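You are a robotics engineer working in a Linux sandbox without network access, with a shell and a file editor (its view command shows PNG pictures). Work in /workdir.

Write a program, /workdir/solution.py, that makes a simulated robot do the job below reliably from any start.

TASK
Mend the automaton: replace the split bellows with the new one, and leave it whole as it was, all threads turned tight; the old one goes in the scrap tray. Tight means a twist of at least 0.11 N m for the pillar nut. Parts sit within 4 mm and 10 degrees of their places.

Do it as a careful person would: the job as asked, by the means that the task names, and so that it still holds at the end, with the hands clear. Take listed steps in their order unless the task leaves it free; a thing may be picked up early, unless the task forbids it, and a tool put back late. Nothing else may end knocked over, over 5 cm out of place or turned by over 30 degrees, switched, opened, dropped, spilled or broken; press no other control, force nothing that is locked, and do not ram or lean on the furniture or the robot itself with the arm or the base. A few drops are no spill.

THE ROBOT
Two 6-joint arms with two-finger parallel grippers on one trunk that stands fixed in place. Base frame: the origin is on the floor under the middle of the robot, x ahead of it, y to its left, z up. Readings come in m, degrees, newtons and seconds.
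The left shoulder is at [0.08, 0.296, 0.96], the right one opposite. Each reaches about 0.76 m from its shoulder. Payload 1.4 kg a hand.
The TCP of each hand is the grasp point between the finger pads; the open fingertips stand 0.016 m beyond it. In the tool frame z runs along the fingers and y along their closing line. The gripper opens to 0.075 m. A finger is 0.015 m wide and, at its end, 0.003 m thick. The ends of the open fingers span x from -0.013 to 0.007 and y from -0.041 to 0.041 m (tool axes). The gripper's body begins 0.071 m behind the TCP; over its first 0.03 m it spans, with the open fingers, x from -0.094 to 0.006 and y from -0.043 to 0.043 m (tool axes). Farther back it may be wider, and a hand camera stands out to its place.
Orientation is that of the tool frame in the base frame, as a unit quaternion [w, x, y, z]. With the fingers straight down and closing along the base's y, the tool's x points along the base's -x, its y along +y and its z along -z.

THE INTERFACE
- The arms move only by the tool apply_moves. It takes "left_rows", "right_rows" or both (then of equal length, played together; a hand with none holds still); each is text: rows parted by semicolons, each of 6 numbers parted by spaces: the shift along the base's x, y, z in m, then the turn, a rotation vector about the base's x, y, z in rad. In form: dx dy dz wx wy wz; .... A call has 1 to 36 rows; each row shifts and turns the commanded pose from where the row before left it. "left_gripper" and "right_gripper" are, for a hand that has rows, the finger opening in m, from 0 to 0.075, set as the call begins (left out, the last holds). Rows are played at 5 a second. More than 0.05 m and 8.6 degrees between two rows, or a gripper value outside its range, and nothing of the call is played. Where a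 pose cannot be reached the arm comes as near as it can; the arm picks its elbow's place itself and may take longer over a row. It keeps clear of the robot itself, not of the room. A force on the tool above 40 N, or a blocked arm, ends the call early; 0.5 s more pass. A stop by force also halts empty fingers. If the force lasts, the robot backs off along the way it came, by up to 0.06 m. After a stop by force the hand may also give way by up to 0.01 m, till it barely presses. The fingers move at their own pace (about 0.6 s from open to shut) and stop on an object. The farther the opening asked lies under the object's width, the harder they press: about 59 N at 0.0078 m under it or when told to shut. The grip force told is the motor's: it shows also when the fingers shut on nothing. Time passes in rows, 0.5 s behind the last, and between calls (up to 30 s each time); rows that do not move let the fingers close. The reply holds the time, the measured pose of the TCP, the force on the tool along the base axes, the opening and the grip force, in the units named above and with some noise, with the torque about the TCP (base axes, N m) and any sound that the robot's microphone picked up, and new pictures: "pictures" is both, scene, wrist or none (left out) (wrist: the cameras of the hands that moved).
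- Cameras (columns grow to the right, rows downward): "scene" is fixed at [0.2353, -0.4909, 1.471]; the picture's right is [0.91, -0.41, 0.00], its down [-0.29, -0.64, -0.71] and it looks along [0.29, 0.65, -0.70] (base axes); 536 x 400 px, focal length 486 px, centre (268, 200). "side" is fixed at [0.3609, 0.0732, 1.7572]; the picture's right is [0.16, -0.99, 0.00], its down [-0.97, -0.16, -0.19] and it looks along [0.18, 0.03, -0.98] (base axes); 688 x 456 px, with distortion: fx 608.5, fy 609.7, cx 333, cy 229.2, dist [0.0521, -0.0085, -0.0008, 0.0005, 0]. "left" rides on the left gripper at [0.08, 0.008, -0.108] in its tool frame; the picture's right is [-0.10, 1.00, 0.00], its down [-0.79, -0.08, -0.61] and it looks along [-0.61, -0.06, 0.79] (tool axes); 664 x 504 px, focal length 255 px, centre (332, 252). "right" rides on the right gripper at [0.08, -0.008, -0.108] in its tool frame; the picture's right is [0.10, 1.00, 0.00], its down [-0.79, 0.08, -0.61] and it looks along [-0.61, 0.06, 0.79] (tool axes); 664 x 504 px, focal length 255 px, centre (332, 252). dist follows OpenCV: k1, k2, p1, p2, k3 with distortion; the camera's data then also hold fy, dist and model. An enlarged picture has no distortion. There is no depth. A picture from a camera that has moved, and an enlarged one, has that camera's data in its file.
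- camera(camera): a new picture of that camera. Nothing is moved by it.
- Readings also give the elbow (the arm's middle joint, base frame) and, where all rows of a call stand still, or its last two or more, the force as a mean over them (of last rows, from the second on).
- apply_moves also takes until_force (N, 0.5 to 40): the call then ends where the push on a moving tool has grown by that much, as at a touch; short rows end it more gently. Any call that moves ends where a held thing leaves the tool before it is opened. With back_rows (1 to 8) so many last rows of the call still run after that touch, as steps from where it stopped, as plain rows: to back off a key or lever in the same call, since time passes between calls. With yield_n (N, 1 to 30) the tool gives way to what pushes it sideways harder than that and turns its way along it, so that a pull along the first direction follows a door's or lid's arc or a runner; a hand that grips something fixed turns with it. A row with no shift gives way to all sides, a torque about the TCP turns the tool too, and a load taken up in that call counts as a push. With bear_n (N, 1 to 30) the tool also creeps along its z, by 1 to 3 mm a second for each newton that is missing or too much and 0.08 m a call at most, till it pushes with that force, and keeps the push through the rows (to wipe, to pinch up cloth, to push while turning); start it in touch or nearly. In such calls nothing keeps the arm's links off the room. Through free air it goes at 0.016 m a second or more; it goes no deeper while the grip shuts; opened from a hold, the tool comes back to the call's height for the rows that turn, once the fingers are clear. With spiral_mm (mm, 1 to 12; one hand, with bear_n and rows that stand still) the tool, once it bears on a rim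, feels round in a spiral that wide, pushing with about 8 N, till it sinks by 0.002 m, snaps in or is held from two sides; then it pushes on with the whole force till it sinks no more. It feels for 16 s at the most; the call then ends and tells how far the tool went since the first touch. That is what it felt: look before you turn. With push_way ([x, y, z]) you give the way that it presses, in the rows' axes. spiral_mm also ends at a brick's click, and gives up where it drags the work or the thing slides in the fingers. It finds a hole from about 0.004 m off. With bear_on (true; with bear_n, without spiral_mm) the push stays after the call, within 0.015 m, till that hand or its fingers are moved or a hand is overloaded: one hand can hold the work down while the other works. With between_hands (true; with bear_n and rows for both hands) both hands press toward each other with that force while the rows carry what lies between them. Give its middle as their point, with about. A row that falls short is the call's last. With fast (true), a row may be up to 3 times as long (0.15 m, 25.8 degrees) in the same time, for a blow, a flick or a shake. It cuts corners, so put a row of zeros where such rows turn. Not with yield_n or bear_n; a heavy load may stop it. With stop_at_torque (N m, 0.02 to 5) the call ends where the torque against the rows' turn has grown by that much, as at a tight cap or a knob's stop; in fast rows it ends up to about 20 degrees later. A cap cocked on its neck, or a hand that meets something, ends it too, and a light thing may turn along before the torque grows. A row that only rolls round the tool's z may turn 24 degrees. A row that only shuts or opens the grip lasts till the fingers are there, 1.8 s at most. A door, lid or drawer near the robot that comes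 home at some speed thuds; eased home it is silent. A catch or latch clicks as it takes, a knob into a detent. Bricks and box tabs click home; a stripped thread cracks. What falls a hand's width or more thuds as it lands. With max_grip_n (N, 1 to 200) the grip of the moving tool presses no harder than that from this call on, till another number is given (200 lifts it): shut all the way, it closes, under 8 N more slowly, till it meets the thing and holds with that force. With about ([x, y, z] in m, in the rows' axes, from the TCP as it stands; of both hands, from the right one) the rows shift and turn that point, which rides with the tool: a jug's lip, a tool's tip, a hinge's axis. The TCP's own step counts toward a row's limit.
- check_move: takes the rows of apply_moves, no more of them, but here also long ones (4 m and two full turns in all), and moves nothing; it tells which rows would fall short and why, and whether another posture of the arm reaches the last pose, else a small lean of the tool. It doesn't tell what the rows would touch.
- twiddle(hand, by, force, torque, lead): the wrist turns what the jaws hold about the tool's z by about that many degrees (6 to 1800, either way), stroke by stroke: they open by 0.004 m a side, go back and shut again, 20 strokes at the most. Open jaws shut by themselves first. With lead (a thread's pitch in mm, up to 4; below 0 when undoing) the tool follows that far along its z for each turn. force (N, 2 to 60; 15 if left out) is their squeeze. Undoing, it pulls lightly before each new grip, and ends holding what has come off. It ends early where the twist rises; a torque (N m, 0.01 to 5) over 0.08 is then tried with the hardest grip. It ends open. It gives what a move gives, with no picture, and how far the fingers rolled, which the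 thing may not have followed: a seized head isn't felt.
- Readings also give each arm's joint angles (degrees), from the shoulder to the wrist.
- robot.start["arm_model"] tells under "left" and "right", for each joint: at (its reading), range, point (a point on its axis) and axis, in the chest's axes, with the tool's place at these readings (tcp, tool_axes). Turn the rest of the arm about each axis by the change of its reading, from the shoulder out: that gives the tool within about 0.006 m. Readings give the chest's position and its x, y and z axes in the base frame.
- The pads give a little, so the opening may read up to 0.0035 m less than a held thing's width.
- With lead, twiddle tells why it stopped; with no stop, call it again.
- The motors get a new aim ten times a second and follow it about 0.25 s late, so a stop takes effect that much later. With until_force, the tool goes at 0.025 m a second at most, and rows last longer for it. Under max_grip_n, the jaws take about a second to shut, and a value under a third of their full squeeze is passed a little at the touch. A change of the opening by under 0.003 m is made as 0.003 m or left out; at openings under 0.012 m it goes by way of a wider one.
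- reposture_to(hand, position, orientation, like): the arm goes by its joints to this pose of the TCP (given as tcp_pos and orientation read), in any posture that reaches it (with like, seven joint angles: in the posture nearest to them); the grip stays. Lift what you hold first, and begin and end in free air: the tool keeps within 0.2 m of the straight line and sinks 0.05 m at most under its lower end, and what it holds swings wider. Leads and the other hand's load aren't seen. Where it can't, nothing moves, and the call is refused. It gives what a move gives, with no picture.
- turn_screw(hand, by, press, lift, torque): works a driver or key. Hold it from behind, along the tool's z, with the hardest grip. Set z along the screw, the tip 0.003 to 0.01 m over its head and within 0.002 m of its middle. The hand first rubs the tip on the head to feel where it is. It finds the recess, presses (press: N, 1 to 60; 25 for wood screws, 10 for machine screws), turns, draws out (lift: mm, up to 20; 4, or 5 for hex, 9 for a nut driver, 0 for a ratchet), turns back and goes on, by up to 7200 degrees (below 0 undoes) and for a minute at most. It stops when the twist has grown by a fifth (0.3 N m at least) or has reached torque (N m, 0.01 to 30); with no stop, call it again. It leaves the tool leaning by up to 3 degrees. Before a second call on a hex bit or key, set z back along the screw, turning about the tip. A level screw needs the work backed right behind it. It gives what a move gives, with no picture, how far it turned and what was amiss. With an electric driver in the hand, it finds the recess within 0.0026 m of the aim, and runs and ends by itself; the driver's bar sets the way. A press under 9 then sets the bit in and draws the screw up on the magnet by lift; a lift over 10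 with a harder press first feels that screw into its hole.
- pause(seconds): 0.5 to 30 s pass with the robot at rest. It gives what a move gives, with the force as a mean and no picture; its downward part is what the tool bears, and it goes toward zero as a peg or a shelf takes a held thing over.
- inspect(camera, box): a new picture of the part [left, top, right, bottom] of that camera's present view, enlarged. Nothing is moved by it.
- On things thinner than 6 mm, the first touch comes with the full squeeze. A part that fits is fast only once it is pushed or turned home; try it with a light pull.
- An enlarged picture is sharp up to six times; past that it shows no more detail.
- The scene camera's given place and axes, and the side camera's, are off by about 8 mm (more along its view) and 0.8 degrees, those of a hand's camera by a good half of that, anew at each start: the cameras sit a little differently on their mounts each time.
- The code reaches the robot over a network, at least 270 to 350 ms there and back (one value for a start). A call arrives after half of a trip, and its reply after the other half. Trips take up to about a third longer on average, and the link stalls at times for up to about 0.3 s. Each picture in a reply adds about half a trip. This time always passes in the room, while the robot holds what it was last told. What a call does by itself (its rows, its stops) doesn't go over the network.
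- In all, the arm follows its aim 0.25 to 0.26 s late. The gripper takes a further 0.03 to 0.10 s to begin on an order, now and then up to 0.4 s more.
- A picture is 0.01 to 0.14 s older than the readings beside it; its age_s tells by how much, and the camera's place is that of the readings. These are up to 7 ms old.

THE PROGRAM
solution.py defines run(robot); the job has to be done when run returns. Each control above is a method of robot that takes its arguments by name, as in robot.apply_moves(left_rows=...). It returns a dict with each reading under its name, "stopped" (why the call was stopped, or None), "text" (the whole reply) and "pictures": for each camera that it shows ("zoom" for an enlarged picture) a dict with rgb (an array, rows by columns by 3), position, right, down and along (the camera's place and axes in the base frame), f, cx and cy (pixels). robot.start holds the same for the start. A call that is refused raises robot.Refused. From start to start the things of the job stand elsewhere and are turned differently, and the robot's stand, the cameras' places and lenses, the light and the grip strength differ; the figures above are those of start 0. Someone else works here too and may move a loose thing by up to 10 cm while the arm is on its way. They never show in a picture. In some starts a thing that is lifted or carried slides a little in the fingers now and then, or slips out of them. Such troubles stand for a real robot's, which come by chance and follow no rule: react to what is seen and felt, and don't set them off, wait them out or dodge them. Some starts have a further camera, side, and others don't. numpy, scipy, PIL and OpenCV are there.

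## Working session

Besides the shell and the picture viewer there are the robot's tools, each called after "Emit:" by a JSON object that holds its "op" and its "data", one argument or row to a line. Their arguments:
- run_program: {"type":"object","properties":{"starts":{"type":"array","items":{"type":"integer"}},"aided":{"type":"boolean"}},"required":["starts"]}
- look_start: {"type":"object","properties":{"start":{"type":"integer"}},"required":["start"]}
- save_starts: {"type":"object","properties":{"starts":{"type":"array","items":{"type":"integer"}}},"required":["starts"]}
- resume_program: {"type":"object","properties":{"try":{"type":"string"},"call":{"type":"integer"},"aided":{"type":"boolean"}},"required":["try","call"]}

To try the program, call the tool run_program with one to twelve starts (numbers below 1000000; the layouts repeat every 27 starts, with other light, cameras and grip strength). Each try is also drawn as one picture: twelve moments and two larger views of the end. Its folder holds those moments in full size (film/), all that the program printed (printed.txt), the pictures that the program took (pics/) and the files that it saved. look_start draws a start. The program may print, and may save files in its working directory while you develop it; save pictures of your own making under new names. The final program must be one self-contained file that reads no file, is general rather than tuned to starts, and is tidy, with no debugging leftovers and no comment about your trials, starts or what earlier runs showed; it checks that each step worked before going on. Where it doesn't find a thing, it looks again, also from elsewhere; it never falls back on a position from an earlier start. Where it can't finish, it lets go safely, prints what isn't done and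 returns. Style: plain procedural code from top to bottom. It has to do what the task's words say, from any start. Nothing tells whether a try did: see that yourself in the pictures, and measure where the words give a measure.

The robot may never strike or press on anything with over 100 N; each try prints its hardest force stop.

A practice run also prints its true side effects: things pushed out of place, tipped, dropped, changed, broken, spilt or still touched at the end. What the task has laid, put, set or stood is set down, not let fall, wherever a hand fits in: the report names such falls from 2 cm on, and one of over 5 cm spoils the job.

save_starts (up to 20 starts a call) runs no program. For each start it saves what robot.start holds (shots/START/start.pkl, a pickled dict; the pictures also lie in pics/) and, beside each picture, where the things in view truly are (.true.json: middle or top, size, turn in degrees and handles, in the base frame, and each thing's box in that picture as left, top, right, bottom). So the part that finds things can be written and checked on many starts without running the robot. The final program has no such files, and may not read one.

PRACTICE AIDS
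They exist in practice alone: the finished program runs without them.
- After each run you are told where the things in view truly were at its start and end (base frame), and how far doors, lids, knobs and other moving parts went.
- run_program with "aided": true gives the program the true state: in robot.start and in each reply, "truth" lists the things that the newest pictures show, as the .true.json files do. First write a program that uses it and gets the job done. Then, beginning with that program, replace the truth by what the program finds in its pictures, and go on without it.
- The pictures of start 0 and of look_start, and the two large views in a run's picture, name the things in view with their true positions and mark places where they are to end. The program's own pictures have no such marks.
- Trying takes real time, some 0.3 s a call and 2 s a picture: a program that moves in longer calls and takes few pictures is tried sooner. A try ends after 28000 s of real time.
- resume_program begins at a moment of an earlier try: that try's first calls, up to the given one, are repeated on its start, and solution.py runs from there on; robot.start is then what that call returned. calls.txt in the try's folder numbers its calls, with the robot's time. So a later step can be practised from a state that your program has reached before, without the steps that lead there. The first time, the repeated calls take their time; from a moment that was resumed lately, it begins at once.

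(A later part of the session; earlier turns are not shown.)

```bash
cd /workdir && cat dev/mk.py && cat src/g_job.py
```

```text
"""mk.py [experiment.py|-] [checkpoint.pkl] -> solution.py ; mk.py final -> tidy build"""
import sys,glob,base64,zlib,subprocess
src=''.join(open(f).read() for f in sorted(glob.glob('/workdir/src/*.py')))
a=sys.argv[1:]
if a and a[0]=='final':
    src=''.join(l for l in src.splitlines(True) if not l.rstrip().endswith('#dev'))
else:
    if a and a[0]!='-': src+=open(a[0]).read()
    if len(a)>1: src+='\nSTATE=%r\n'%base64.b64encode(zlib.compress(open(a[1],'rb').read()))
    src+='\n'+open('/workdir/dev/hooks.py').read()
open('/workdir/solution.py','w').write(src)
subprocess.run(['python3','-c','import solution'],cwd='/workdir')
# ---------------------------------------------------------------- the job

BENCH = np.array([.46, .05, .74])  # the part of the bench before the robot, where the search begins
ATTEMPTS = 8


def new_job(robot):
    job = dict(robot=robot, things={})
    job['hands'] = {side: new_hand(job, side) for side in ('left', 'right')}
    bed = add_thing(job, 'bed', frame(BENCH), None, [standing(bed_solids(), range(-30, 31, 6))])
    for name, kind, place in (('plate', plate_kind(), (0, 0, PLATE_Z)),
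                              ('old bellows', bellows_kind(OLD_FOLDS), (0, BELLOWS_Y, FLOOR_Z)),
                              ('left nut', nut_kind(), (0, PILLAR_Y, NUT_Z)),
                              ('right nut', nut_kind(), (0, -PILLAR_Y, NUT_Z))):
        add_thing(job, name, frame(place), bed, home=frame(place), **kind)
    add_thing(job, 'finch', frame(), job['things']['plate'], [standing(finch_solids(), ())])
    return job


def calibrate_camera(job, hand):
    """Picture the fingertips before several grounds, on the way out to the side."""
    side, pictures = np.sign(hand['arm']['point'][0][1]), []
    for y, tilt in ((.13, 0), (.22, 0), (.33, 0), (.33, 15), (.22, 15), (.38, -8)):
        travel(job, hand, grasp((.3, side * y, .98), 0, tilt), gap=WIDE_OPEN, rest=1)
        pictures.append(fingertip_picture(job, hand))
        if len(pictures) >= 3 and calibrate(hand, pictures):
            return park(job, hand)
    raise Mishap(f"the {hand['name']} camera doesn't show the fingertips")


def survey(job):
    """Find the automaton, the bare parts of the table round it and the new bellows."""
    left, bed = job['hands']['left'], job['things']['bed']
    calibrate_camera(job, job['hands']['right'])
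    calibrate_camera(job, left)
    find(job, left, bed, BENCH)
    sight_bed(job, left, FAR[1:])
    middle = where(bed)[:3, 3]
    x, y = np.meshgrid(np.arange(.25, middle[0] + .15, .005), middle[1] + np.arange(-.25, .35, .005))
    job.update(cells=np.dstack([x, y, 0 * x + middle[2]]), bare=np.zeros(x.shape, bool))
    map_table(job, left)
    new = add_thing(job, 'new bellows', frame(), None, home=job['things']['old bellows']['home'],
                    **bellows_kind(NEW_FOLDS))
    find(job, left, new, middle + (0, .05, 0))


def look_again(job, hand, thing):
    """After a mishap: lift the hand clear and find out where the bed and the thing are."""
    bed = job['things']['bed']
    table = table_height(job)
    below = upright(np.r_[where(thing)[:2, 3], table], yaw_of(where(thing)))
    if thing['parent'] is hand and not holds(hand, thing):
        put(thing, below)
    held = thing['parent'] is hand
    if not held:
        set_fingers(job, hand, thing['opening'])
    draw_back(job, hand, np.clip(table + .15 - hand['pose'][2, 3], 0, .03 if held else .1))
    on_bed = thing['parent'] is bed or (stands(thing) and norm(below[:2, 3] - seats(job, thing)[0][:2, 3]) < .03)
    if thing['name'] == 'plate' and on_bed and not held:
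        for _ in lookouts(job, hand, where(bed)[:3, 3], 3):
            if spot_plate_on_studs(job, hand):
                break
    find_bed(job, hand)
    if held:
        return
    if thing['name'] == 'old bellows' and in_tray(job, hand, below):
        return put(thing, below, job['things']['tray'])
    seen = None
    if on_bed:
        put(thing, where(thing) if thing['parent'] is bed else seats(job, thing)[0], bed)
        seen = sight_seated(job, hand, thing)
    if seen is None:
        put(thing, below)
        find(job, hand, thing, below[:3, 3])
    else:
        put(thing, seen, bed)
    if thing['name'] == 'plate':
        check_finch(job, hand, thing)


def lay_down(job, hand, thing, near, poses, swings=(0,)):
    """Set a held thing down near a place, on a spot that is seen to be bare."""
    try:
        goal = choose_goal(job, hand, thing, bare_spots(job, thing, near, poses), swings)
    except Mishap:
        map_table(job, hand)
        raise
    for _ in range(4):
        say('SPOT', mm(inv(where(job['things']['bed'])) @ goal))  #dev
        go(job, hand, raised(goal, .04) @ inv(thing['pose']))
        sight_bed(job, hand, FAR[:1])
        sight_load(job, hand, thing)
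        scan_table(job, hand)
        spots = bare_spots(job, thing, near, poses)
        if any(np.allclose(spot, goal) for spot in spots):
            return set_down(job, hand, thing, goal)
        goal = choose_goal(job, hand, thing, spots, swings)
    raise Mishap(f"there is no room for the {thing['name']}")


def lay_aside(job, hand, thing):
    """Stand a part on the bare table, unless it is there already."""
    if thing['parent'] is None:
        return
    if thing['parent'] is not hand:
        threaded = on_stud(job, thing) and (thing.pop('stuck', False) or rise_of(thing) < THREAD - PITCH)
        (unscrew if threaded else pick)(job, hand, thing)
    lay_down(job, hand, thing, where(thing)[:3, 3],
             [(.001 * abs(yaw), upright((0, 0, 0), yaw_of(where(thing)) + yaw)) for yaw in range(-90, 91, 30)])
    locate(job, hand, thing)


def righting(job, hand, thing):
    """Where and how to lay a held thing down as nearly upright as the hand can lean.

    It is laid before the bed and crosswise to the arm, where the hand can also lean
    the other way, to take it for a further turn.
    """
    front = where(job['things']['bed']) @ frame((-.13, 0, 0))
    height, tilt = max(((grasp((0, 0, 0), 0, tilt) @ thing['pose'])[2, :3] @ thing['axis'], tilt) for tilt in LOW_TILTS)
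    poses = [grasp((0, 0, 0), bearing(hand, front) + yaw, tilt) @ thing['pose'] for yaw in (-90, -65, 65, 90)]
    say('TURN to tilt', tilt, 'lean %.0f' % np.degrees(np.arccos(height * .9999)))  #dev
    return (front[:3, 3], [(0, grounded(thing['solids'], pose)) for pose in poses],
            (0,) if height > .9 else (0, np.sign(tilt) * np.ptp(LOW_TILTS)))


def at_hand(job, hand, thing):
    """Whether a part stands upright on the table where a hand can take it to its place."""
    return thing['parent'] is None and stands(thing) and choose_hold(job, hand, thing, seats(job, thing)) is not None


def handy_hand(job, thing):
    """The nearer hand, unless only the other can get at a thing."""
    hands = sorted(job['hands'].values(), key=lambda hand: norm(from_shoulder(hand, where(thing))))
    return next((hand for hand in hands if choose_hold(job, hand, thing) is not None), hands[0])


def fetch(job, hand, thing):
    """Stand a stray part upright before the bed, in as many grips as that takes."""
    for _ in range(5):
        if at_hand(job, job['hands']['left'], thing):
            return
        if thing['parent'] is not hand:
            pick(job, hand, thing)
        lay_down(job, hand, thing, *righting(job, hand, thing))
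        find(job, hand, thing, where(thing)[:3, 3])
    raise Mishap(f"the {thing['name']} won't stand up")


def scrap(job, hand, thing):
    """Put the old bellows in the tray."""
    middle = where(job['things']['bed'])[:3, 3]
    if 'tray' not in job['things']:
        add_thing(job, 'tray', frame(), None, [standing(tray_solids(), range(0, 180, 10))], faint=FAINT_RIM)
    tray, insides = job['things']['tray'], [upright((0, 0, .004), yaw) for yaw in ANY_YAW]
    if thing['parent'] is tray:
        return
    if thing['parent'] is not hand:
        if not any(sight_bed(job, hand, FAR[1:]) for _ in lookouts(job, hand, middle - (0, .05, 0))):
            raise Mishap('the bed is not where it was')
        find(job, hand, tray, middle - (0, .27, 0))
        pick(job, hand, thing, [where(tray) @ pose for pose in insides])
    goals = handiest(hand, thing, [where(tray) @ pose for pose in insides])
    inside = inv(where(tray)) @ choose_goal(job, hand, thing, goals)
    go(job, hand, raised(where(tray) @ inside, .045) @ inv(thing['pose']))
    if not sight_loose(job, hand, tray, FAR):
        find(job, hand, tray, where(tray)[:3, 3])
    go(job, hand, raised(where(tray) @ inside, .04) @ inv(thing['pose']))
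    sight_load(job, hand, thing)
    set_down(job, hand, thing, where(tray) @ inside)
    if not sight_loose(job, hand, thing) or (np.abs(inv(where(tray)) @ where(thing))[:2, 3] > TRAY_MIDDLE).any():
        raise Mishap("the old bellows isn't seen in the tray")


def bring(job, hand, thing):
    """Take a part from the table to its place; one that is held or sits askew is gripped anew."""
    lay_aside(job, hand, thing)
    if not at_hand(job, hand, thing):
        persist(job, handy_hand(job, thing), fetch, thing)
        make_way(job, hand)
    pick(job, hand, thing, seats(job, thing))
    seat(job, hand, thing)


def put_in(job, hand, thing):
    """Put the new bellows or the plate in its place."""
    if not in_place(job, thing):
        bring(job, hand, thing)
    check_seat(job, hand, thing)


def screw_on(job, hand, nut):
    """Set a nut on its stud, run it down and tighten it."""
    if not on_stud(job, nut):
        bring(job, hand, nut)
    begin_strokes(job, hand, nut)
    run_down(job, hand, nut)
    tighten(job, hand, nut)
    check_seat(job, hand, nut)


def persist(job, hand, step, thing):
    """Do a step, and after a mishap look again and take it up from where things are."""
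    for attempt in range(ATTEMPTS):
        try:
            job['tag'] = step.__name__  #dev
            say('=====', step.__name__, thing['name'], hand['reply']['time_s'])  #dev
            make_way(job, hand)
            if attempt:
                look_again(job, hand, thing)
            return step(job, hand, thing)
        except Mishap as mishap:
            say('MISHAP', mishap)  #dev
            tr(job, hand, thing)  #dev
            if attempt == ATTEMPTS - 1:
                raise Impasse(mishap)
            print(f'Trying again: {mishap}.')


def clear_hand(job, hand):
    """Stand what the hand still holds on the table, and take the hand away."""
    thing = load_of(job, hand)
    try:
        if thing and holds(hand, thing):
            lay_aside(job, hand, thing)
    except Mishap as mishap:
        print(f'While letting go: {mishap}.')
    try:
        if thing and thing['parent'] is hand:
            for _ in range(3 * holds(hand, thing)):
                sink(job, hand, raised(hand['pose'], table_height(job) - where(thing)[2, 3]))
            release(job, hand, thing)
        if hand['gap'] < .03:
            set_fingers(job, hand, .035)
        park(job, hand)
    except Mishap as mishap:
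        print(f'While drawing back: {mishap}.')


STEPS = (('left', lay_aside, 'left nut', 'take off the left nut'),
         ('left', lay_aside, 'right nut', 'take off the right nut'),
         ('left', lay_aside, 'plate', 'lift off the top plate'),
         ('right', scrap, 'old bellows', 'put the split bellows in the tray'),
         ('left', put_in, 'new bellows', 'put in the new bellows'),
         ('left', put_in, 'plate', 'put back the top plate'),
         ('left', screw_on, 'left nut', 'screw on the left nut'),
         ('left', screw_on, 'right nut', 'screw on the right nut'),
         ('left', check_finch, 'plate', 'see the finch in its place'))


def run(robot):
    job, done = new_job(robot), 0
    try:
        survey(job)
        for side, step, name, _ in STEPS:
            checkpoint(job, done)  #dev
            persist(job, job['hands'][side], step, job['things'][name])
            done += 1
        print('The bellows is changed and both nuts are tight.')
    except (Mishap, Impasse, robot.Refused) as mishap:
        say('GAVE UP', mishap)  #dev
        print(f'Stopped: {mishap}. Not done: ' + '; '.join(step[3] for step in STEPS[done:]) + '.')
    for hand in job['hands'].values():
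        clear_hand(job, hand)
```

```bash
cd /workdir && cat src/e_sight.py
```

```text
# ---------------------------------------------------------------- looking with a hand's camera

GOOD_FIT = .72
SURE_FIT = .82
ON_TABLE = (.01, .01, .006, .04, .04, .2)
ASKEW = (.008, .3)
PROPPED = np.radians([(9, 0, 0), (22, 0, 0), (0, 25, 0), (8, 15, 0), (8, -15, 0)])
WHOLE_VIEW = corners(9, 9, (1,))
NEAR = (.005, .015)
FAR = (.012, .025, .05)


def eye(hand):
    return hand['pose'] @ inv(hand['mount'])


def zoom(job, hand, points):
    """An enlarged picture round some points that are given in the camera's frame."""
    whole = 2 * np.array([hand['lens']['cx'], hand['lens']['cy']])
    spots = np.clip(pixels(hand['lens'], points), 0, whole)
    low, high = spots.min(0), spots.max(0)
    size = whole * np.clip(((high - low + 16) / whole).max(), 1 / 6, 1)
    corner = np.clip((low + high - size) / 2, 0, whole - size)
    reply = job['robot'].inspect(camera=hand['name'], box=[int(v) for v in np.r_[corner, corner + size]])
    keep_picture(job, hand, reply)  #dev
    return reply['pictures']['zoom']


def fingertip_picture(job, hand):
    return zoom(job, hand, apply(hand['mount'], corners(.018, .058, (.002, .028), (.006, 0))))


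def calibrate(hand, pictures):
    """Find the camera's true place on the hand from the two fingertips; True if they agree.

    The fingers are dark and stay where they are from picture to picture, so the
    brightest value of each pixel leaves them on a clean ground.
    """
    light = np.max([cv2.GaussianBlur(p['rgb'].mean(2).astype(np.float32), (0, 0), .7) for p in pictures], 0)
    mount, half = hand['mount'], hand['gap'] / 2 + .00185
    offsets = np.arange(-.02, .02, .0001)
    tips = []
    for y in (-half, half):
        grid = apply(mount, (.006, y, .016) + offsets[None, :, None] * (0, 1, 0)
                     - (offsets[:, None, None] + .003) * (.8, 0, .6))
        patch = sample(light, pixels(pictures[0], grid))
        level = (np.percentile(patch[-15:], 10) + np.percentile(patch[:120], 25)) / 2
        labels = cv2.connectedComponents((patch < level).astype(np.uint8))[1]
        if not labels[-1].any():
            return False
        rows, columns = np.nonzero(labels == np.bincount(labels[-1][labels[-1] > 0]).argmax())
        tips.append(grid[rows.min(), int(round(columns[rows < rows.min() + 5].mean()))])
    span = (tips[1] - tips[0]) @ mount[:3, :3]
    say('tips', span * 1000)  #dev
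    if norm(span[::2]) > .002 or abs(span[1] / (2 * half) - 1) > .25:
        return False
    hand['mount'] = mount.copy()
    hand['mount'][:3, 3] = np.mean(tips, 0) * 2 * half / norm(span) - mount[:3, :3] @ (.006, 0, .016)
    say('mount', mm(inv(mount) @ hand['mount']))  #dev
    return True


def in_view(job, hand, things):
    """The solids of these things and of the hand itself, in the camera's frame."""
    return solids_of(things, eye(hand)) + placed(hand_solids(hand['gap']), hand['mount'])


def measure(job, hand, thing, spread, reach, least):
    """Fit a thing to a new picture: the share of its edges that are found, and its pose.

    `spread` is how well its place and its turn are known, `reach` how far off it is
    looked for, and `least` how many points of its edges have to be in view.
    """
    solids = solids_of(with_riders(job, thing), where(thing))
    others = in_view(job, hand, all_but(job, thing))
    prior = inv(eye(hand)) @ where(thing)
    spread = np.repeat(spread, 6 // len(spread))
    extent = points_of([body for body in solids if body['colour']])
    spacing = norm(np.ptp(extent, axis=0)) / 100
    stages = np.array([2.2, 1.4, .7, .4]) * max(spacing, .001)
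    if spread[3] > .2:
        stages = np.r_[.005, .0035, .0035, stages]
    picture = zoom(job, hand, apply(prior, extent + np.sign(extent - extent.mean(0)) * (reach + .001)))
    pose, quality = fit(picture, solids, others, prior, spread, prior, stages, spacing, least)
    if 0 <= quality < .95:
        start = slide(picture, solids, others, prior, spread, reach, 2 * spacing)
        other = fit(picture, solids, others, prior, spread, start, stages, spacing, least)
        if other[1] > quality + .02:
            pose, quality = other
    note_fit(job, hand, thing, picture, solids, others, prior, pose, quality, reach)  #dev
    return quality + thing.get('faint', 0), eye(hand) @ pose


def look_at(job, hand, thing, spread, reaches, least=80, if_hidden=None, gate=GOOD_FIT):
    """A thing's pose as seen now, or None; `if_hidden` where too little of it is in view."""
    for reach in reaches:
        quality, pose = measure(job, hand, thing, spread, reach, least)
        if quality > gate:
            return pose
    return if_hidden if quality < 0 else None


def sight_bed(job, hand, reaches=NEAR):
    """Learn the hand's true pose from the bed, or the bed's new place if it was moved.

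    A held plate hides the pillars, and the flat base alone tells little about its roll.
    """
    bed = job['things']['bed']
    roll = .004 if job['things']['plate']['parent'] is hand else .1
    seen = look_at(job, hand, bed, (.02, .02, .02, .1, roll, .1), reaches, 150)
    if seen is None:
        return False
    from_bed = inv(seen) @ hand['pose']
    nearest = frame(np.clip(from_bed[:3, 3], (-.055, -.085, 0), (.055, .085, .08)))
    lever = hand['pose'][:3, 3] - (seen @ nearest)[:3, 3]
    surprise = np.abs(difference(where(bed) @ nearest, seen @ nearest))
    limit = (.012 if len(hand['marks']) > 3 else .04) + .04 * norm(lever)
    if surprise[2] > limit:
        return False
    if norm(surprise[:2]) > limit or surprise[5] > 7 * limit:
        seen = levelled(seen, hand['pose'][:3, 3])
        put(bed, raised(seen, where(bed)[2, 3] - seen[2, 3]))
        say('BED MOVED', mm(where(bed)))  #dev
    add_mark(hand, where(bed) @ from_bed, lever)
    return True


def sight_loose(job, hand, thing, reaches=NEAR):
    """Learn where a thing stands on the table."""
    seen = look_at(job, hand, thing, ON_TABLE, reaches)
    if seen is None or abs(seen[2, 3] - table_height(job)) > .02:
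        return False
    put(thing, levelled(seen, hand['pose'][:3, 3]))
    return True


def locate(job, hand, thing, reaches=NEAR):
    if rides_on(thing, job['things']['bed']):
        if not sight_bed(job, hand, reaches):
            raise Mishap('the bed is not where it was')
    elif not sight_loose(job, hand, thing, reaches):
        raise Mishap(f"the {thing['name']} is not where it was")


def table_picture(job, hand, points, known):
    """A picture round some points in the camera's frame, and its tones where no known thing shows."""
    picture = zoom(job, hand, points)
    return picture, unexplained(picture, in_view(job, hand, known))


def scan_table(job, hand):
    """Note which of the table's cells in view are bare."""
    picture, image = table_picture(job, hand, WHOLE_VIEW, job['things'].values())
    bare = likeness(sample(image, pixels(picture, apply(inv(eye(hand)), job['cells']))), TABLE)
    job['bare'] = np.where(np.isnan(bare), job['bare'], bare > .25)
    LOG[-1]['bare'] = job['bare']  #dev


def in_sight(job, hand, pose, points, others):
    """Which of some points, given in the frame of a pose, the camera sees past other things."""
    points = apply(inv(eye(hand)) @ pose, points)
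    middle = np.array([hand['lens']['cx'], hand['lens']['cy']])
    inside = (np.abs(pixels(hand['lens'], points) - middle) < middle).all(1)
    return inside & (cast(in_view(job, hand, others), points / points[:, 2:])[0] > points[:, 2])


def recognise(job, hand, thing, guess):
    """Look closely at a pose on the table; True if the thing stands or lies about there in plain view."""
    others, place = all_but(job, thing), guess[:3, 3]
    guesses = [guess] if len(thing['stances']) == 1 else []
    size = norm(np.ptp(points_of(thing['solids']), axis=0)) / 2 + .02
    picture, image = table_picture(job, hand, apply(inv(eye(hand)), place + corners(size, size, (0, .03))), others)
    best, known = SURE_FIT, dict(thing)
    for stance in thing['stances']:
        for pose in comb(picture, image, eye(hand), stance, [place], .03)[:1] + guesses:
            if in_sight(job, hand, pose, edge_points(stance['solids'], .004), others).mean() > .8:
                thing.update(stance, pose=pose, parent=None)
                quality, seen = measure(job, hand, thing, ON_TABLE if hand['marks'] else (.02, .1), .015, 200)
                if quality > best:
                    best, known = quality, dict(thing, pose=levelled(seen, hand['pose'][:3, 3]))
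    thing.update(known)
    return best > SURE_FIT


def spot(job, hand, thing, centre, reach):
    """Search the table round a place for a thing, as far as it is in view."""
    picture, image = table_picture(job, hand, WHOLE_VIEW, all_but(job, thing))
    marks = np.arange(-reach, reach + .01, .1)
    places = [centre + (x, y, 0) for x in marks for y in marks if .15 < centre[0] + x < .85]
    tried = []
    for stance in thing['stances']:
        for pose in comb(picture, image, eye(hand), stance, places, .1)[:3]:
            if all(norm(pose[:3, 3] - place) > .02 for place in tried):
                if recognise(job, hand, thing, pose):
                    return True
                tried.append(pose[:3, 3])
    return False


def spot_on_bed(job, hand, thing):
    """Search the bed's floor and the plate's top for a thing that has fallen there."""
    bed, plate, others = job['things']['bed'], job['things']['plate'], all_but(job, thing)
    picture = zoom(job, hand, apply(inv(eye(hand)) @ where(bed), corners(.06, .09, (.02, .08))))
    solids, faces, matches = solids_of(others, where(bed)), [(FLOOR_Z, .052, .082)], []
    if plate['parent'] is bed:
        faces.append((NUT_Z, .023, .072))
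    for height, half_x, half_y in faces:
        places = np.array([(x, y, 0) for x in np.arange(-half_x, half_x, .0012)
                           for y in np.arange(-half_y, half_y, .0012)])
        middles = places + (0, 0, height + .011)
        places = places[(distance_to(solids, middles) > .008) & in_sight(job, hand, where(bed), middles, others)]
        matches += [(*rummage(picture, eye(hand), stance, raised(where(bed), height), places[side]), stance)
                    for stance in thing['stances'] for side in (places[:, 1] < 0, places[:, 1] >= 0) if side.any()]
    best, known = 0, dict(thing)
    for score, pose, stance in sorted(matches, key=lambda match: -match[0])[:7]:
        say('   rummage %.2f' % score, stance['axis'].round(1), mm(inv(where(bed)) @ pose).round())  #dev
        if score > .22 and in_sight(job, hand, pose, edge_points(stance['solids'], .004), others).mean() > .6:
            thing.update(stance)
            put(thing, pose, bed)
            quality, seen = measure(job, hand, thing, (.003, .1), .003, 120)
            if quality > SURE_FIT and score * quality > best:
                best, known = score * quality, dict(thing, pose=inv(where(bed)) @ seen)
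    thing.update(known)
    return best > 0


def fit_plate(job, hand, guesses):
    """Fit the plate, askew if need be, from each of some guesses and keep the best; True if one fits."""
    bed, plate = job['things']['bed'], job['things']['plate']
    best, known = SURE_FIT, dict(plate)
    for guess in guesses:
        put(plate, guess, bed)
        quality, seen = measure(job, hand, plate, ASKEW, .012, 200)
        if quality > best:
            best, known = quality, dict(plate, pose=inv(where(bed)) @ seen)
    plate.update(known)
    return best > SURE_FIT


def spot_plate_on_studs(job, hand):
    """Look for the plate where it may have fallen back: in its place, or perched on the studs.

    While the bed is sighted, a blank box stands in for the plate and hides all that it might.
    """
    bed, plate = job['things']['bed'], job['things']['plate']
    known = dict(plate)
    plate.update(solids=[box(.033, .08, (-.004, .035), None)], pose=plate['home'], parent=bed)
    sees_bed = sight_bed(job, hand, FAR)
    plate.update(known)
    return sees_bed and fit_plate(job, hand, [
        where(bed) @ raised(plate['home'], share * plate['entry']) @ frame(turn=(0, roll, 0))
        for share, roll in ((0, 0), (.5, 0), (1, 0), (1, -.3), (1, .3), (1, -.6), (1, .6))])


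def spot_plate_propped(job, hand):
    """Look for the plate about where it fell, with an end or a side propped up on something."""
    plate, guesses = job['things']['plate'], []
    picture, image = table_picture(job, hand, WHOLE_VIEW, [])
    for lean in np.vstack([PROPPED, -PROPPED]):
        tilt = grounded(plate['solids'], frame(turn=lean))
        stance = standing(placed(plate['solids'], tilt), yaw_of(where(plate)) + np.arange(-40, 41, 10))
        guesses += [pose @ tilt for pose in comb(picture, image, eye(hand), stance, [where(plate)[:3, 3]], .1)[:1]]
    return fit_plate(job, hand, guesses)


def sees_scrap(job, hand):
    """Whether a brown patch as large as the old bellows shows well inside the grey tray."""
    view = inv(eye(hand)) @ where(job['things']['tray'])
    x, y = np.meshgrid(np.arange(-.07, .07, .001), np.arange(-.055, .055, .001))
    cells = apply(view, np.dstack([x, y, 0 * x + .02]))
    picture, image = table_picture(job, hand, apply(view, corners(.1, .09, (0,))), [])
    brown = cv2.erode((sample(image, pixels(picture, cells))[..., 0] > .22).astype(np.uint8), np.ones((5, 5))) > 0
    say('  scrap', brown.sum(), brown.any() and (x[brown].mean(), y[brown].mean()))  #dev
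    return brown.sum() > 500 and (np.abs([x[brown].mean(), y[brown].mean()]) < TRAY_MIDDLE).all()


def sees_finch(job, hand):
    """Whether the finch's red head shows where it belongs, over the plate."""
    head = inv(eye(hand)) @ where(job['things']['plate']) @ frame(FINCH_HEAD)
    picture = zoom(job, hand, apply(head, corners(.012, .012, (-.012, .012))))
    spots = pixels(picture, apply(head, corners(.003, .003, (0, .004))))
    say('  finch', sample(tones(picture), spots[None])[0, :, 0], in_picture(picture, spots).all())  #dev
    return (in_picture(picture, spots) & (sample(tones(picture), spots[None])[0, :, 0] > .8)).any()
```

```bash
cd /workdir && sed -n 1,300p src/f_moves.py
```

```text
# ---------------------------------------------------------------- finding a way

def clearance(solids, poses, things):
    """How near some solids come to these things when they are taken to these poses."""
    points = edge_points(solids_of(things, np.eye(4)), .002)
    return min(distance_to(solids, apply(inv(pose), points)).min() for pose in poses)


def suits(job, hand, thing, pose, ease=1):
    """Whether the open hand fits at a pose by this thing, and the arm reaches it and above it.

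    With an `ease` of 1 the arm has room to spare there; with 0 it just gets there.
    """
    return (readings_for(hand, [pose, raised(pose, .03 + .03 * ease)])[1] > 1 + 4 * ease
            and clearance(hand_solids(thing['opening']), [pose], all_but(job, thing)) > .002 * ease - .001)


def from_shoulder(hand, pose):
    return pose[:3, 3] - hand['chest'] - hand['arm']['point'][0]


def bearing(hand, pose):
    """The yaw at which the fingers point straight away from the shoulder."""
    way = from_shoulder(hand, pose)
    return np.degrees(np.arctan2(way[1], way[0]))


def awkwardness(hand, pose):
    return abs((yaw_of(pose) - bearing(hand, pose) + 180) % 360 - 180)


def holds(hand, thing):
    return abs(hand['gap'] - thing['width']) < .004


def check_hold(job, hand):
    thing = load_of(job, hand)
    if thing and not holds(hand, thing):
        raise Mishap(f"the {thing['name']} has slipped out of the fingers")


def within_reach(job, hand, pose):
    """A pose, drawn in toward the shoulder or pushed away from the trunk as far as the arm needs."""
    ways = (-upright((0, 0, 0), bearing(hand, pose))[:3, 0], np.array([1, 0, 0]))
    trials = (frame(shift * way) @ pose for shift in np.arange(0, .16, .008) for way in ways)
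    return next((trial for trial in trials
                 if readings_for(hand, [changed(trial, load_lead(job, hand))])[1] > 1), pose)


def carry(job, hand, *goals, **options):
    """Move through these poses, or as near to them as the arm reaches, and keep the load."""
    goals = [within_reach(job, hand, goal) for goal in goals]
    commands = [changed(reading, load_lead(job, hand)) for reading in readings_for(hand, goals)[0]]
    free = play(job, hand, commands, **options)
    check_hold(job, hand)
    if not free and norm(difference(hand['pose'], goals[-1])[:3]) > .02:
        raise Mishap(f"the {hand['name']} arm was stopped on its way")


def go(job, hand, goal, **options):
    """Move to a pose, over whatever stands in the way and no higher than that takes."""
    load = with_riders(job, hand)
    solids = hand_solids(hand['gap']) + solids_of(load, hand['pose'])
    table = table_height(job)
    for height in np.arange(.035, .18, .015):
        start, end = [raised(pose, max(0, table + height - apply(pose, points_of(solids))[:, 2].min()))
                      for pose in (hand['pose'], goal)]
        way = [within_reach(job, hand, between(start, end, share)) for share in np.linspace(0, 1, 9)]
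        steps = [between(a, b, share) for a, b in zip(way, way[1:]) for share in np.linspace(0, 1, 4)]
        if clearance(solids, steps, all_but(job, hand)) > .015:
            break
    say('  go height %.3f' % height)  #dev
    carry(job, hand, between(hand['pose'], start, .5), *way, between(end, goal, .5), goal,
          stride=.015 if load else .03, rest=1, **options)


def draw_back(job, hand, height=.03):
    carry(job, hand, raised(hand['pose'], height), stride=.01, rest=1)


def park(job, hand):
    aside = grasp((.3, np.sign(hand['arm']['point'][0][1]) * .33, 1.), 0, 10)
    if norm(difference(hand['pose'], aside)[:3]) > .05:
        go(job, hand, aside)


def make_way(job, hand):
    for other in job['hands'].values():
        if other is not hand:
            park(job, other)


def lookouts(job, hand, centre, count=8):
    """Take the hand to one place after another from which it overlooks a part of the table."""
    height = table_height(job) + .22
    poses = [grasp((max(centre[0] + x, .28), centre[1] + y, height), 0, tilt)
             for x, y, tilt in ((-.09, 0, 20), (-.04, .12, 20), (-.12, .06, 0), (-.04, -.12, 20),
                                (-.12, -.06, 0), (.03, 0, 30), (0, .2, 30), (0, -.2, 30))]
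    for pose in [pose for pose in poses if readings_for(hand, [pose])[1] > 3][:count]:
        go(job, hand, pose, gap=None if load_of(job, hand) else WIDE_OPEN)
        yield pose


def find_bed(job, hand):
    """Get the bed in sight: from here, from above, or wherever it has been moved."""
    bed = job['things']['bed']
    if sight_bed(job, hand, FAR):
        return
    if not any(sight_bed(job, hand, FAR) for _ in lookouts(job, hand, where(bed)[:3, 3], 3)):
        find(job, hand, bed, where(bed)[:3, 3])
        sight_bed(job, hand, FAR)


def check_finch(job, hand, plate):
    """Make sure that the finch is on the plate; its head also tells which way round a loose plate lies."""
    poses = [plate['pose'] @ upright((0, 0, 0), yaw) for yaw in ((0,) if plate['parent'] else (0, 180))]
    for _ in lookouts(job, hand, where(plate)[:3, 3]):
        sight_bed(job, hand, FAR)
        for pose in poses:
            plate['pose'] = pose
            if sees_finch(job, hand):
                return
    raise Impasse('the finch has come off the plate')


def find(job, hand, thing, centre):
    """Search for a thing from several sides: first round a place, then round the bed and on it.

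    Among the works a thing is easily mistaken, so there the search goes on till two sightings agree.
    """
    bed, sightings = job['things']['bed'], []
    for middle, reach in ((centre, .2), (where(bed)[:3, 3], .4)):
        for _ in lookouts(job, hand, middle):
            sees_bed = thing is not bed and sight_bed(job, hand, FAR)
            if (spot(job, hand, thing, middle, reach)
                    or (sees_bed and thing['name'] == 'plate' and spot_plate_propped(job, hand))):
                say('FOUND', thing['name'], mm(where(thing)), thing['axis'])  #dev
                tr(job, hand, thing)  #dev
                return
            if sees_bed and middle is not centre and len(thing['stances']) > 1 and spot_on_bed(job, hand, thing):
                say('FOUND on bed', thing['name'], mm(where(thing)), thing['axis'])  #dev
                sightings.append(apply(where(thing), points_of(thing['solids'])).mean(0))
                if any(norm(other - sightings[-1]) < .004 for other in sightings[:-1]):
                    return
    if not sightings:
        raise Mishap(f"the {thing['name']} can't be found")


def in_tray(job, hand, fallen):
    """Whether the old bellows, last known to be over this pose, has come to lie in the tray."""
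    tray = job['things'].get('tray')
    return (tray and norm(difference(fallen, where(tray))[:2]) < .1
            and any(sees_scrap(job, hand) for _ in lookouts(job, hand, where(tray)[:3, 3], 3)))


def map_table(job, hand):
    """Look over the table round the bed and before it for its bare parts."""
    for shift, count in (((0, .05, 0), 3), ((-.1, .05, 0), 2)):
        for _ in lookouts(job, hand, where(job['things']['bed'])[:3, 3] + shift, count):
            sight_bed(job, hand, FAR)
            scan_table(job, hand)


def bare_spots(job, thing, near, poses):
    """Where on the bare table a held thing has room in one of these poses; the roomy and near ones first."""
    cells, size = job['cells'], norm(job['cells'][0, 1] - job['cells'][0, 0])
    clear = distance_to(solids_of(all_but(job, thing), np.eye(4)), cells.reshape(-1, 3) + (0, 0, .003))
    bare = cv2.medianBlur(job['bare'].astype(np.uint8), 3) & (clear.reshape(cells.shape[:2]) > 0)
    room = cv2.distanceTransform(np.pad(bare[1:-1, 1:-1], 1), cv2.DIST_L2, 5) * size
    places, spots = cells[::4, ::4].reshape(-1, 3), []
    for cost, pose in poses:
        rim = apply(pose, edge_points(thing['solids'], .01))
        margins = sample(room, (rim[:, None] + places - cells[0, 0])[..., :2] / size).min(0)
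        costs = cost + norm(places - near) - 5 * np.minimum(margins, .04)
        spots += [(cost, frame(place) @ pose)
                  for cost, place, margin in zip(costs, places, margins) if margin > .015]
    return [pose for _, pose in sorted(spots, key=lambda spot: spot[0])]


# ---------------------------------------------------------------- taking and placing

def choose_hold(job, hand, thing, goals=()):
    """The hand's pose on a thing that suits its present place and one of its goals, if any; or None.

    Holds like those that were just tried in vain come last.
    """
    options = []
    for cost, hold in thing['holds']:
        changes = [difference(pose, where(thing) @ hold) for pose in thing['tried']]
        cost += 150 * sum(norm(change[:3]) < .02 and norm(change[3:]) < .5 for change in changes)
        ends = [goal @ hold for goal in goals or [where(thing)]]
        for end in sorted(ends, key=lambda pose: awkwardness(hand, pose))[:3]:
            poses = (where(thing) @ hold, end)
            options.append((cost + max(awkwardness(hand, pose) for pose in poses), hold, poses))
    for ease in (1, .5):
        for _, hold, poses in sorted(options, key=lambda option: option[0])[:400]:
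            if all(suits(job, hand, thing, pose, ease) for pose in poses):
                say('HOLD', thing['name'], 'yaw %.0f tilt %.0f ease %g' % (yaw_of(poses[0]), np.degrees(np.arccos(-hold[2, 2])), ease))  #dev
                return hold
    return None


def choose_goal(job, hand, thing, goals, swings=(0,)):
    """The first of these poses to which the hand can take what it holds, with room for some swings."""
    for ease in (1, .5, 0):
        for goal in goals[:400]:
            if all(suits(job, hand, thing, goal @ inv(thing['pose']) @ swung(angle), ease) for angle in swings):
                return goal
    raise Mishap(f"the hand can't reach a place for the {thing['name']}")


def handiest(hand, thing, goals):
    return sorted(goals, key=lambda goal: awkwardness(hand, goal @ inv(thing['pose'])))


def seats(job, thing):
    """The poses in which a part comes to rest in its place on the bed."""
    return [where(job['things']['bed']) @ thing['home'] @ upright((0, 0, thing['proud']), yaw)
            for yaw in thing['yaws']]


def reach_round(job, hand, thing, hold):
    """Bring the open fingers round a thing, looking again at each stage of the way."""
    go(job, hand, where(thing) @ raised(hold, .08), gap=thing['opening'])
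    if not rides_on(thing, job['things']['bed']):
        sight_bed(job, hand, FAR[:1])
    locate(job, hand, thing, FAR)
    carry(job, hand, *[where(thing) @ raised(hold, height) for height in (.06, .025)], stride=.015, rest=1)
    locate(job, hand, thing)
    settle(job, hand, where(thing) @ raised(hold, .02), .001)
    nudge(job, hand, where(thing) @ hold, stride=.007)
    locate(job, hand, thing)
    settle(job, hand, where(thing) @ hold)
    state(job, hand, 'round', thing)  #dev


def sink(job, hand, goal, steer=.4, lead=None):
    """Lower the hand toward a pose till it bears on something; gives the lead it had in free air."""
    if lead is None:
        lead = lead_of(hand)[2]
    while lead_of(hand)[2] > lead - .006 and hand['pose'][2, 3] > goal[2, 3] - .02:
        change = steer * difference(hand['pose'], goal)
        change[2] = -.002
        free = play(job, hand, [changed(hand['command'], change)])
        state(job, hand, 'sink')  #dev
        check_hold(job, hand)
        if not free:
            break
    return lead


def lift(job, hand, thing, hold):
    """Lift what the fingers have shut on, which is now in the middle between them."""
    if not holds(hand, thing):
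        raise Mishap(f"the fingers have missed the {thing['name']}")
    start, before = hand['pose'], dict(pose=thing['pose'], parent=thing['parent'])
    thing['tried'].clear()
    put(thing, where(thing), hand)
    thing['pose'][1, 3] -= (thing['pose'] @ hold @ PINCH)[1, 3]
    for height in (.008, .016, .024, .032):
        nudge(job, hand, raised(start, height), stride=.004, rest=2)
        state(job, hand, 'lift')  #dev
        check_hold(job, hand)
        if before['parent'] and hand['force'][2] < -5 - thing['weight']:
            travel(job, hand, start, stride=.004)
            set_fingers(job, hand, thing['opening'])
            thing.update(before, stuck=True)
            raise Mishap(f"the {thing['name']} is stuck")


def pick(job, hand, thing, goals=()):
    """Pick a thing up. The plate is so thin that the fingertips feel for the table beside it."""
    hold = choose_hold(job, hand, thing, goals)
    if hold is None:
        raise Mishap(f"the hand can't get at the {thing['name']}")
    thing['tried'].append(where(thing) @ hold)
    height = (where(thing) @ hold @ PINCH)[2, 3] - table_height(job)
    slope = abs(where(thing)[2, 0])
    if thing['name'] == 'plate' and (thing['parent'] is None or height < .008 + .04 * slope):
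        reach_round(job, hand, thing, raised(hold, .006 + .014 * slope))
        lead = sink(job, hand, where(thing) @ hold)
        if slope > .1:
            set_fingers(job, hand, thing['width'] + .003)
            sink(job, hand, where(thing) @ hold, 0, lead)
    else:
        reach_round(job, hand, thing, hold)
    set_fingers(job, hand, 0, FULL_GRIP)
    state(job, hand, 'closed', thing)  #dev
    lift(job, hand, thing, hold)


def sight_load(job, hand, thing):
    """Learn how a thing lies in the fingers now, for it may have slid or swung in them."""
    before = thing['pose']
    seen = look_at(job, hand, thing, (.001, .03), (.002,), if_hidden=where(thing))
    for angle in (0, 10, -10, 20, -20, 35, -35):
        if seen is None:
            thing['pose'] = swung(angle) @ before
            seen = look_at(job, hand, thing, (.004, .15), (.008,))
    thing['pose'] = before if seen is None else inv(hand['pose']) @ seen
```

```bash
cd /workdir && sed -n 300,570p src/f_moves.py
```

```text
    thing['pose'] = before if seen is None else inv(hand['pose']) @ seen
    tr(job, hand, thing)  #dev
    return seen is not None


def lies_fast(job, hand, thing):
    """Whether a held thing is still in good order over the bed.

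    The brass plate shows too faintly on the brass bed to be measured anew there.
    """
    if thing['name'] == 'plate':
        return look_at(job, hand, thing, (.001, .03), (.002,), if_hidden=where(thing)) is not None
    return sight_load(job, hand, thing)


def release(job, hand, thing, parent=None):
    """Take the strain out of the arm, then open the fingers."""
    play(job, hand, [raised(hand['reading'], -.001)], stride=.004)
    put(thing, where(thing), parent)
    set_fingers(job, hand, thing['opening'])
    state(job, hand, 'open', thing)  #dev


def set_down(job, hand, thing, goal):
    """Stand a thing on the table or in the tray, and draw the hand back."""
    pose = goal @ inv(thing['pose'])
    carry(job, hand, raised(pose, .018), stride=.008)
    sink(job, hand, pose)
    release(job, hand, thing)
    put(thing, levelled(where(thing), hand['pose'][:3, 3]))
    draw_back(job, hand)


def seat(job, hand, thing):
    """Lower a held part over its guide into its place on the bed, and let go of it."""
    bed = job['things']['bed']
    if not sight_load(job, hand, thing):
        raise Mishap(f"the {thing['name']} has moved in the fingers")
    home = inv(where(bed)) @ choose_goal(job, hand, thing, handiest(hand, thing, seats(job, thing)))
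    entry = thing['entry'] - thing['proud']

    def over(height):
        return raised(where(bed) @ home, height) @ inv(thing['pose'])

    def look(reaches):
        locate(job, hand, bed, reaches)
        if not lies_fast(job, hand, thing) or not suits(job, hand, thing, over(0), -.2):
            raise Mishap(f"the {thing['name']} has moved in the fingers")

    go(job, hand, over(entry + .03))
    look(FAR)
    carry(job, hand, over(entry + .025), over(entry + .01), stride=.008)
    look(NEAR)
    for height in np.linspace(.006, .003, 6):
        nudge(job, hand, over(entry + height), .7)
        check_hold(job, hand)
        locate(job, hand, bed)
        miss = difference(where(thing), where(bed) @ home)
        state(job, hand, 'aim', thing)  #dev
        if norm(miss[:2]) + .05 * abs(miss[5]) < .0008:
            break
    lead = sink(job, hand, over(0))
    for tries in range(16):
        if hand['pose'][2, 3] < over(.003)[2, 3]:
            say('SEATED', thing['name'], 'tries', tries)  #dev
            release(job, hand, thing, bed)
            thing['pose'] = raised(thing['home'], thing['proud'])
            return draw_back(job, hand)
        sight_bed(job, hand)
        state(job, hand, 'stall', thing)  #dev
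        aim = frame(.00017 * tries * np.array([np.cos(tries), np.sin(tries), 0])) @ over(0)
        change = difference(hand['pose'], aim)
        change[2] = .002 + .002 * (tries % 2)
        play(job, hand, [changed(hand['command'], change)])
        state(job, hand, 'shift', thing)  #dev
        sink(job, hand, aim, .3, lead)
    nudge(job, hand, over(entry + .025), stride=.004)
    raise Mishap(f"the {thing['name']} won't go into its place")


def sight_seated(job, hand, thing):
    """How a part lies at its place on the bed, seen from here or else from above; or None."""
    for _ in chain([hand['pose']], lookouts(job, hand, where(job['things']['bed'])[:3, 3], 3)):
        if sight_bed(job, hand):
            for spread in ((.003, .1), ASKEW):
                seen = look_at(job, hand, thing, spread, NEAR, gate=SURE_FIT)
                tr(job, hand, thing)  #dev
                if seen is not None:
                    return seen
    return None


def in_place(job, thing):
    miss = difference(thing['home'], thing['pose'])
    return (thing['parent'] is job['things']['bed'] and stands(thing)
            and norm(miss[:3]) < .003 and norm(miss[3:]) < np.radians(5))


def check_seat(job, hand, thing):
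    """Make sure that a part is seen to sit squarely in its place."""
    thing['pose'] = thing['home']
    seen = sight_seated(job, hand, thing)
    if seen is None:
        raise Mishap(f"the {thing['name']} isn't seen in its place")
    put(thing, seen, job['things']['bed'])
    if not in_place(job, thing):
        raise Mishap(f"the {thing['name']} doesn't sit right")
    thing['pose'] = thing['home']


# ---------------------------------------------------------------- the nuts

STROKES_UNSEEN = 10


def rise_of(nut):
    return nut['pose'][2, 3] - NUT_Z


def set_rise(nut, rise):
    nut['pose'] = raised(nut['home'], np.clip(rise, 0, THREAD))


def on_stud(job, thing):
    return (thing['proud'] and thing['parent'] is job['things']['bed'] and stands(thing)
            and norm((thing['pose'] - thing['home'])[:2, 3]) < .003 and rise_of(thing) < THREAD + .003)


def on_nut(nut, yaw):
    """The hold on a nut on its stud: deeper as the nut rises and leaves the fingertips room."""
    return raised(grasp(NUT_PINCH, yaw, nut['tilt']), -.4 * rise_of(nut))


def leeway(job, hand, nut, pose):
    """How far the open hand at a nut stays from the bellows, should it sag; below 0 where it can't be."""
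    if not suits(job, hand, nut, pose, .6):
        return -1
    bellows = [thing for name, thing in job['things'].items() if 'bellows' in name]
    return max(0, clearance(hand_solids(nut['opening']), [raised(pose, -.003)], bellows))


def plan_strokes(job, hand, nut):
    """Choose the tilt and the two end yaws of the strokes at a nut: wide, upright and handy.

    Where it can, the hand keeps some leeway, for an open finger would wedge between the nut and
    the bellows' pipe. It looks from the yaw nearest to the bed's front, where the finch hides least.
    """
    handy = bearing(hand, where(nut)) - yaw_of(where(nut))
    yaws = 5 * round(handy / 5) + np.arange(-75, 81, 5)
    plans = []
    for tilt in (15, 20, 25, 30, 35):
        room = [leeway(job, hand, nut, where(nut) @ grasp(NUT_PINCH, yaw, tilt)) for yaw in yaws]
        for (a, low), (b, high) in combinations(enumerate(yaws), 2):
            if 40 <= high - low <= 110 and min(room[a:b + 1]) >= 0:
                merit = 90 * np.log(high - low) - 4 * tilt - .2 * abs((low + high) / 2 - handy)
                plans.append((min(room[a:b + 1]) > .0025, merit, tilt, low, high))
    if not plans:
        raise Mishap(f"the hand can't turn the {nut['name']}")
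    *_, tilt, low, high = max(plans)
    nut.update(tilt=tilt, ends=(low, high), view=np.clip(0, low, high), step=(high - low) / 360 * PITCH)
    say('PLAN', np.round(max(plans)))  #dev


def swing(job, hand, nut, end, gap, force, twist):
    """Set the fingers, then swing the hand smoothly round the nut's axis to a yaw; True if it went freely."""
    start = yaw_of(inv(where(nut)) @ hand['pose'])
    shares = (1 - np.cos(np.linspace(0, np.pi, int(abs(end - start) / 15) + 3))) / 2
    readings, _ = readings_for(hand, [where(nut) @ on_nut(nut, yaw) for yaw in start + shares * (end - start)])
    lead = difference(readings[0], hand['command'])
    commands = [changed(reading, (1 - share) * lead) for reading, share in zip(readings, shares)]
    guard = dict(stop_at_torque=twist) if abs(end - start) > 10 else {}
    return play(job, hand, commands[1:], gap, wait=2 if gap else 4, max_grip_n=force, fast=True, turn=25, **guard)


def swing_open(job, hand, nut, yaw):
    """Take the open fingers to a yaw and centre them on the nut."""
    if not swing(job, hand, nut, yaw, nut['opening'], 30, .2):
        raise Mishap(f"the fingers are caught by the {nut['name']}")
    settle(job, hand, where(nut) @ on_nut(nut, yaw), .001)


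def measure_rise(job, hand, nut):
    """How far a nut stands above the plate, as seen between the open fingers."""
    swing_open(job, hand, nut, nut['view'])
    locate(job, hand, nut)
    seen = look_at(job, hand, nut, (.0004, .0004, .003, .01, .01, .01), (.003, .006))
    rise = rise_of(nut) + (0 if seen is None else seen[2, 3] - where(nut)[2, 3])
    say('  rise %.2f (thought %.2f)' % (rise * 1000, rise_of(nut) * 1000))  #dev
    tr(job, hand, nut)  #dev
    return rise


def begin_strokes(job, hand, nut):
    """Learn the hand's true pose along the stroke, and set the fingers round the nut."""
    set_rise(nut, rise_of(nut))
    plan_strokes(job, hand, nut)
    go(job, hand, raised(where(nut) @ on_nut(nut, nut['view']), .08), gap=nut['opening'])
    locate(job, hand, nut, FAR)
    for yaw in nut['ends']:
        go(job, hand, raised(where(nut) @ on_nut(nut, yaw), .035))
        sight_bed(job, hand)
    reach_round(job, hand, nut, on_nut(nut, nut['view']))
    for yaw in nut['ends']:
        swing_open(job, hand, nut, yaw)
        sight_bed(job, hand)


def unscrew(job, hand, nut):
    """Turn a nut off its thread, counting the turns and watching it rise, and lift it."""
    begin_strokes(job, hand, nut)
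    (start, end), rise = nut['ends'], rise_of(nut)
    for count in range(int(3 * THREAD / nut['step'])):
        if count % STROKES_UNSEEN == 0:
            rise = min(rise, measure_rise(job, hand, nut) + .001)
        swing_open(job, hand, nut, start)
        if not swing(job, hand, nut, end, 0, 30, .5) or not holds(hand, nut):
            raise Mishap(f"the {nut['name']} can't be turned")
        rise += nut['step']
        set_rise(nut, rise)
        if rise > THREAD + 1.2 * PITCH:
            set_fingers(job, hand, 0, FULL_GRIP)
            return lift(job, hand, nut, on_nut(nut, end))
    raise Mishap(f"the {nut['name']} doesn't come off")


def run_down(job, hand, nut):
    """Turn a nut down its thread till it meets the plate."""
    end, start = nut['ends']
    free = True
    for count in range(int(3 * THREAD / nut['step'])):
        if count % STROKES_UNSEEN == 0 or not free:
            set_rise(nut, measure_rise(job, hand, nut))
        if not free and rise_of(nut) < .0015:
            return set_rise(nut, 0)
        swing_open(job, hand, nut, start)
        free = swing(job, hand, nut, end, 0, 20, .15)
        state(job, hand, 'cw', nut)  #dev
        if not holds(hand, nut):
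            raise Mishap(f"the fingers have missed the {nut['name']}")
        set_rise(nut, rise_of(nut) - nut['step'])
    raise Mishap(f"the {nut['name']} doesn't run down its thread")


def tighten(job, hand, nut):
    """Turn a nut on in small steps, gripping harder if need be, till the twist is well over what counts as tight."""
    end, start = nut['ends']
    for force in (33, 40, 47, 54, 60):
        swing_open(job, hand, nut, start)
        set_fingers(job, hand, 0, force)
        twists = [0]
        for yaw in np.arange(start, end, -3)[1:]:
            travel(job, hand, where(nut) @ on_nut(nut, yaw), rest=2)
            state(job, hand, 'tight', nut)  #dev
            twists.append(hand['torque'][2])
            if holds(hand, nut) and min(twists[-2:]) > .27:
                set_fingers(job, hand, nut['opening'])
                swing_open(job, hand, nut, nut['view'])
                return draw_back(job, hand)
    raise Mishap(f"the {nut['name']} doesn't get tight")
```

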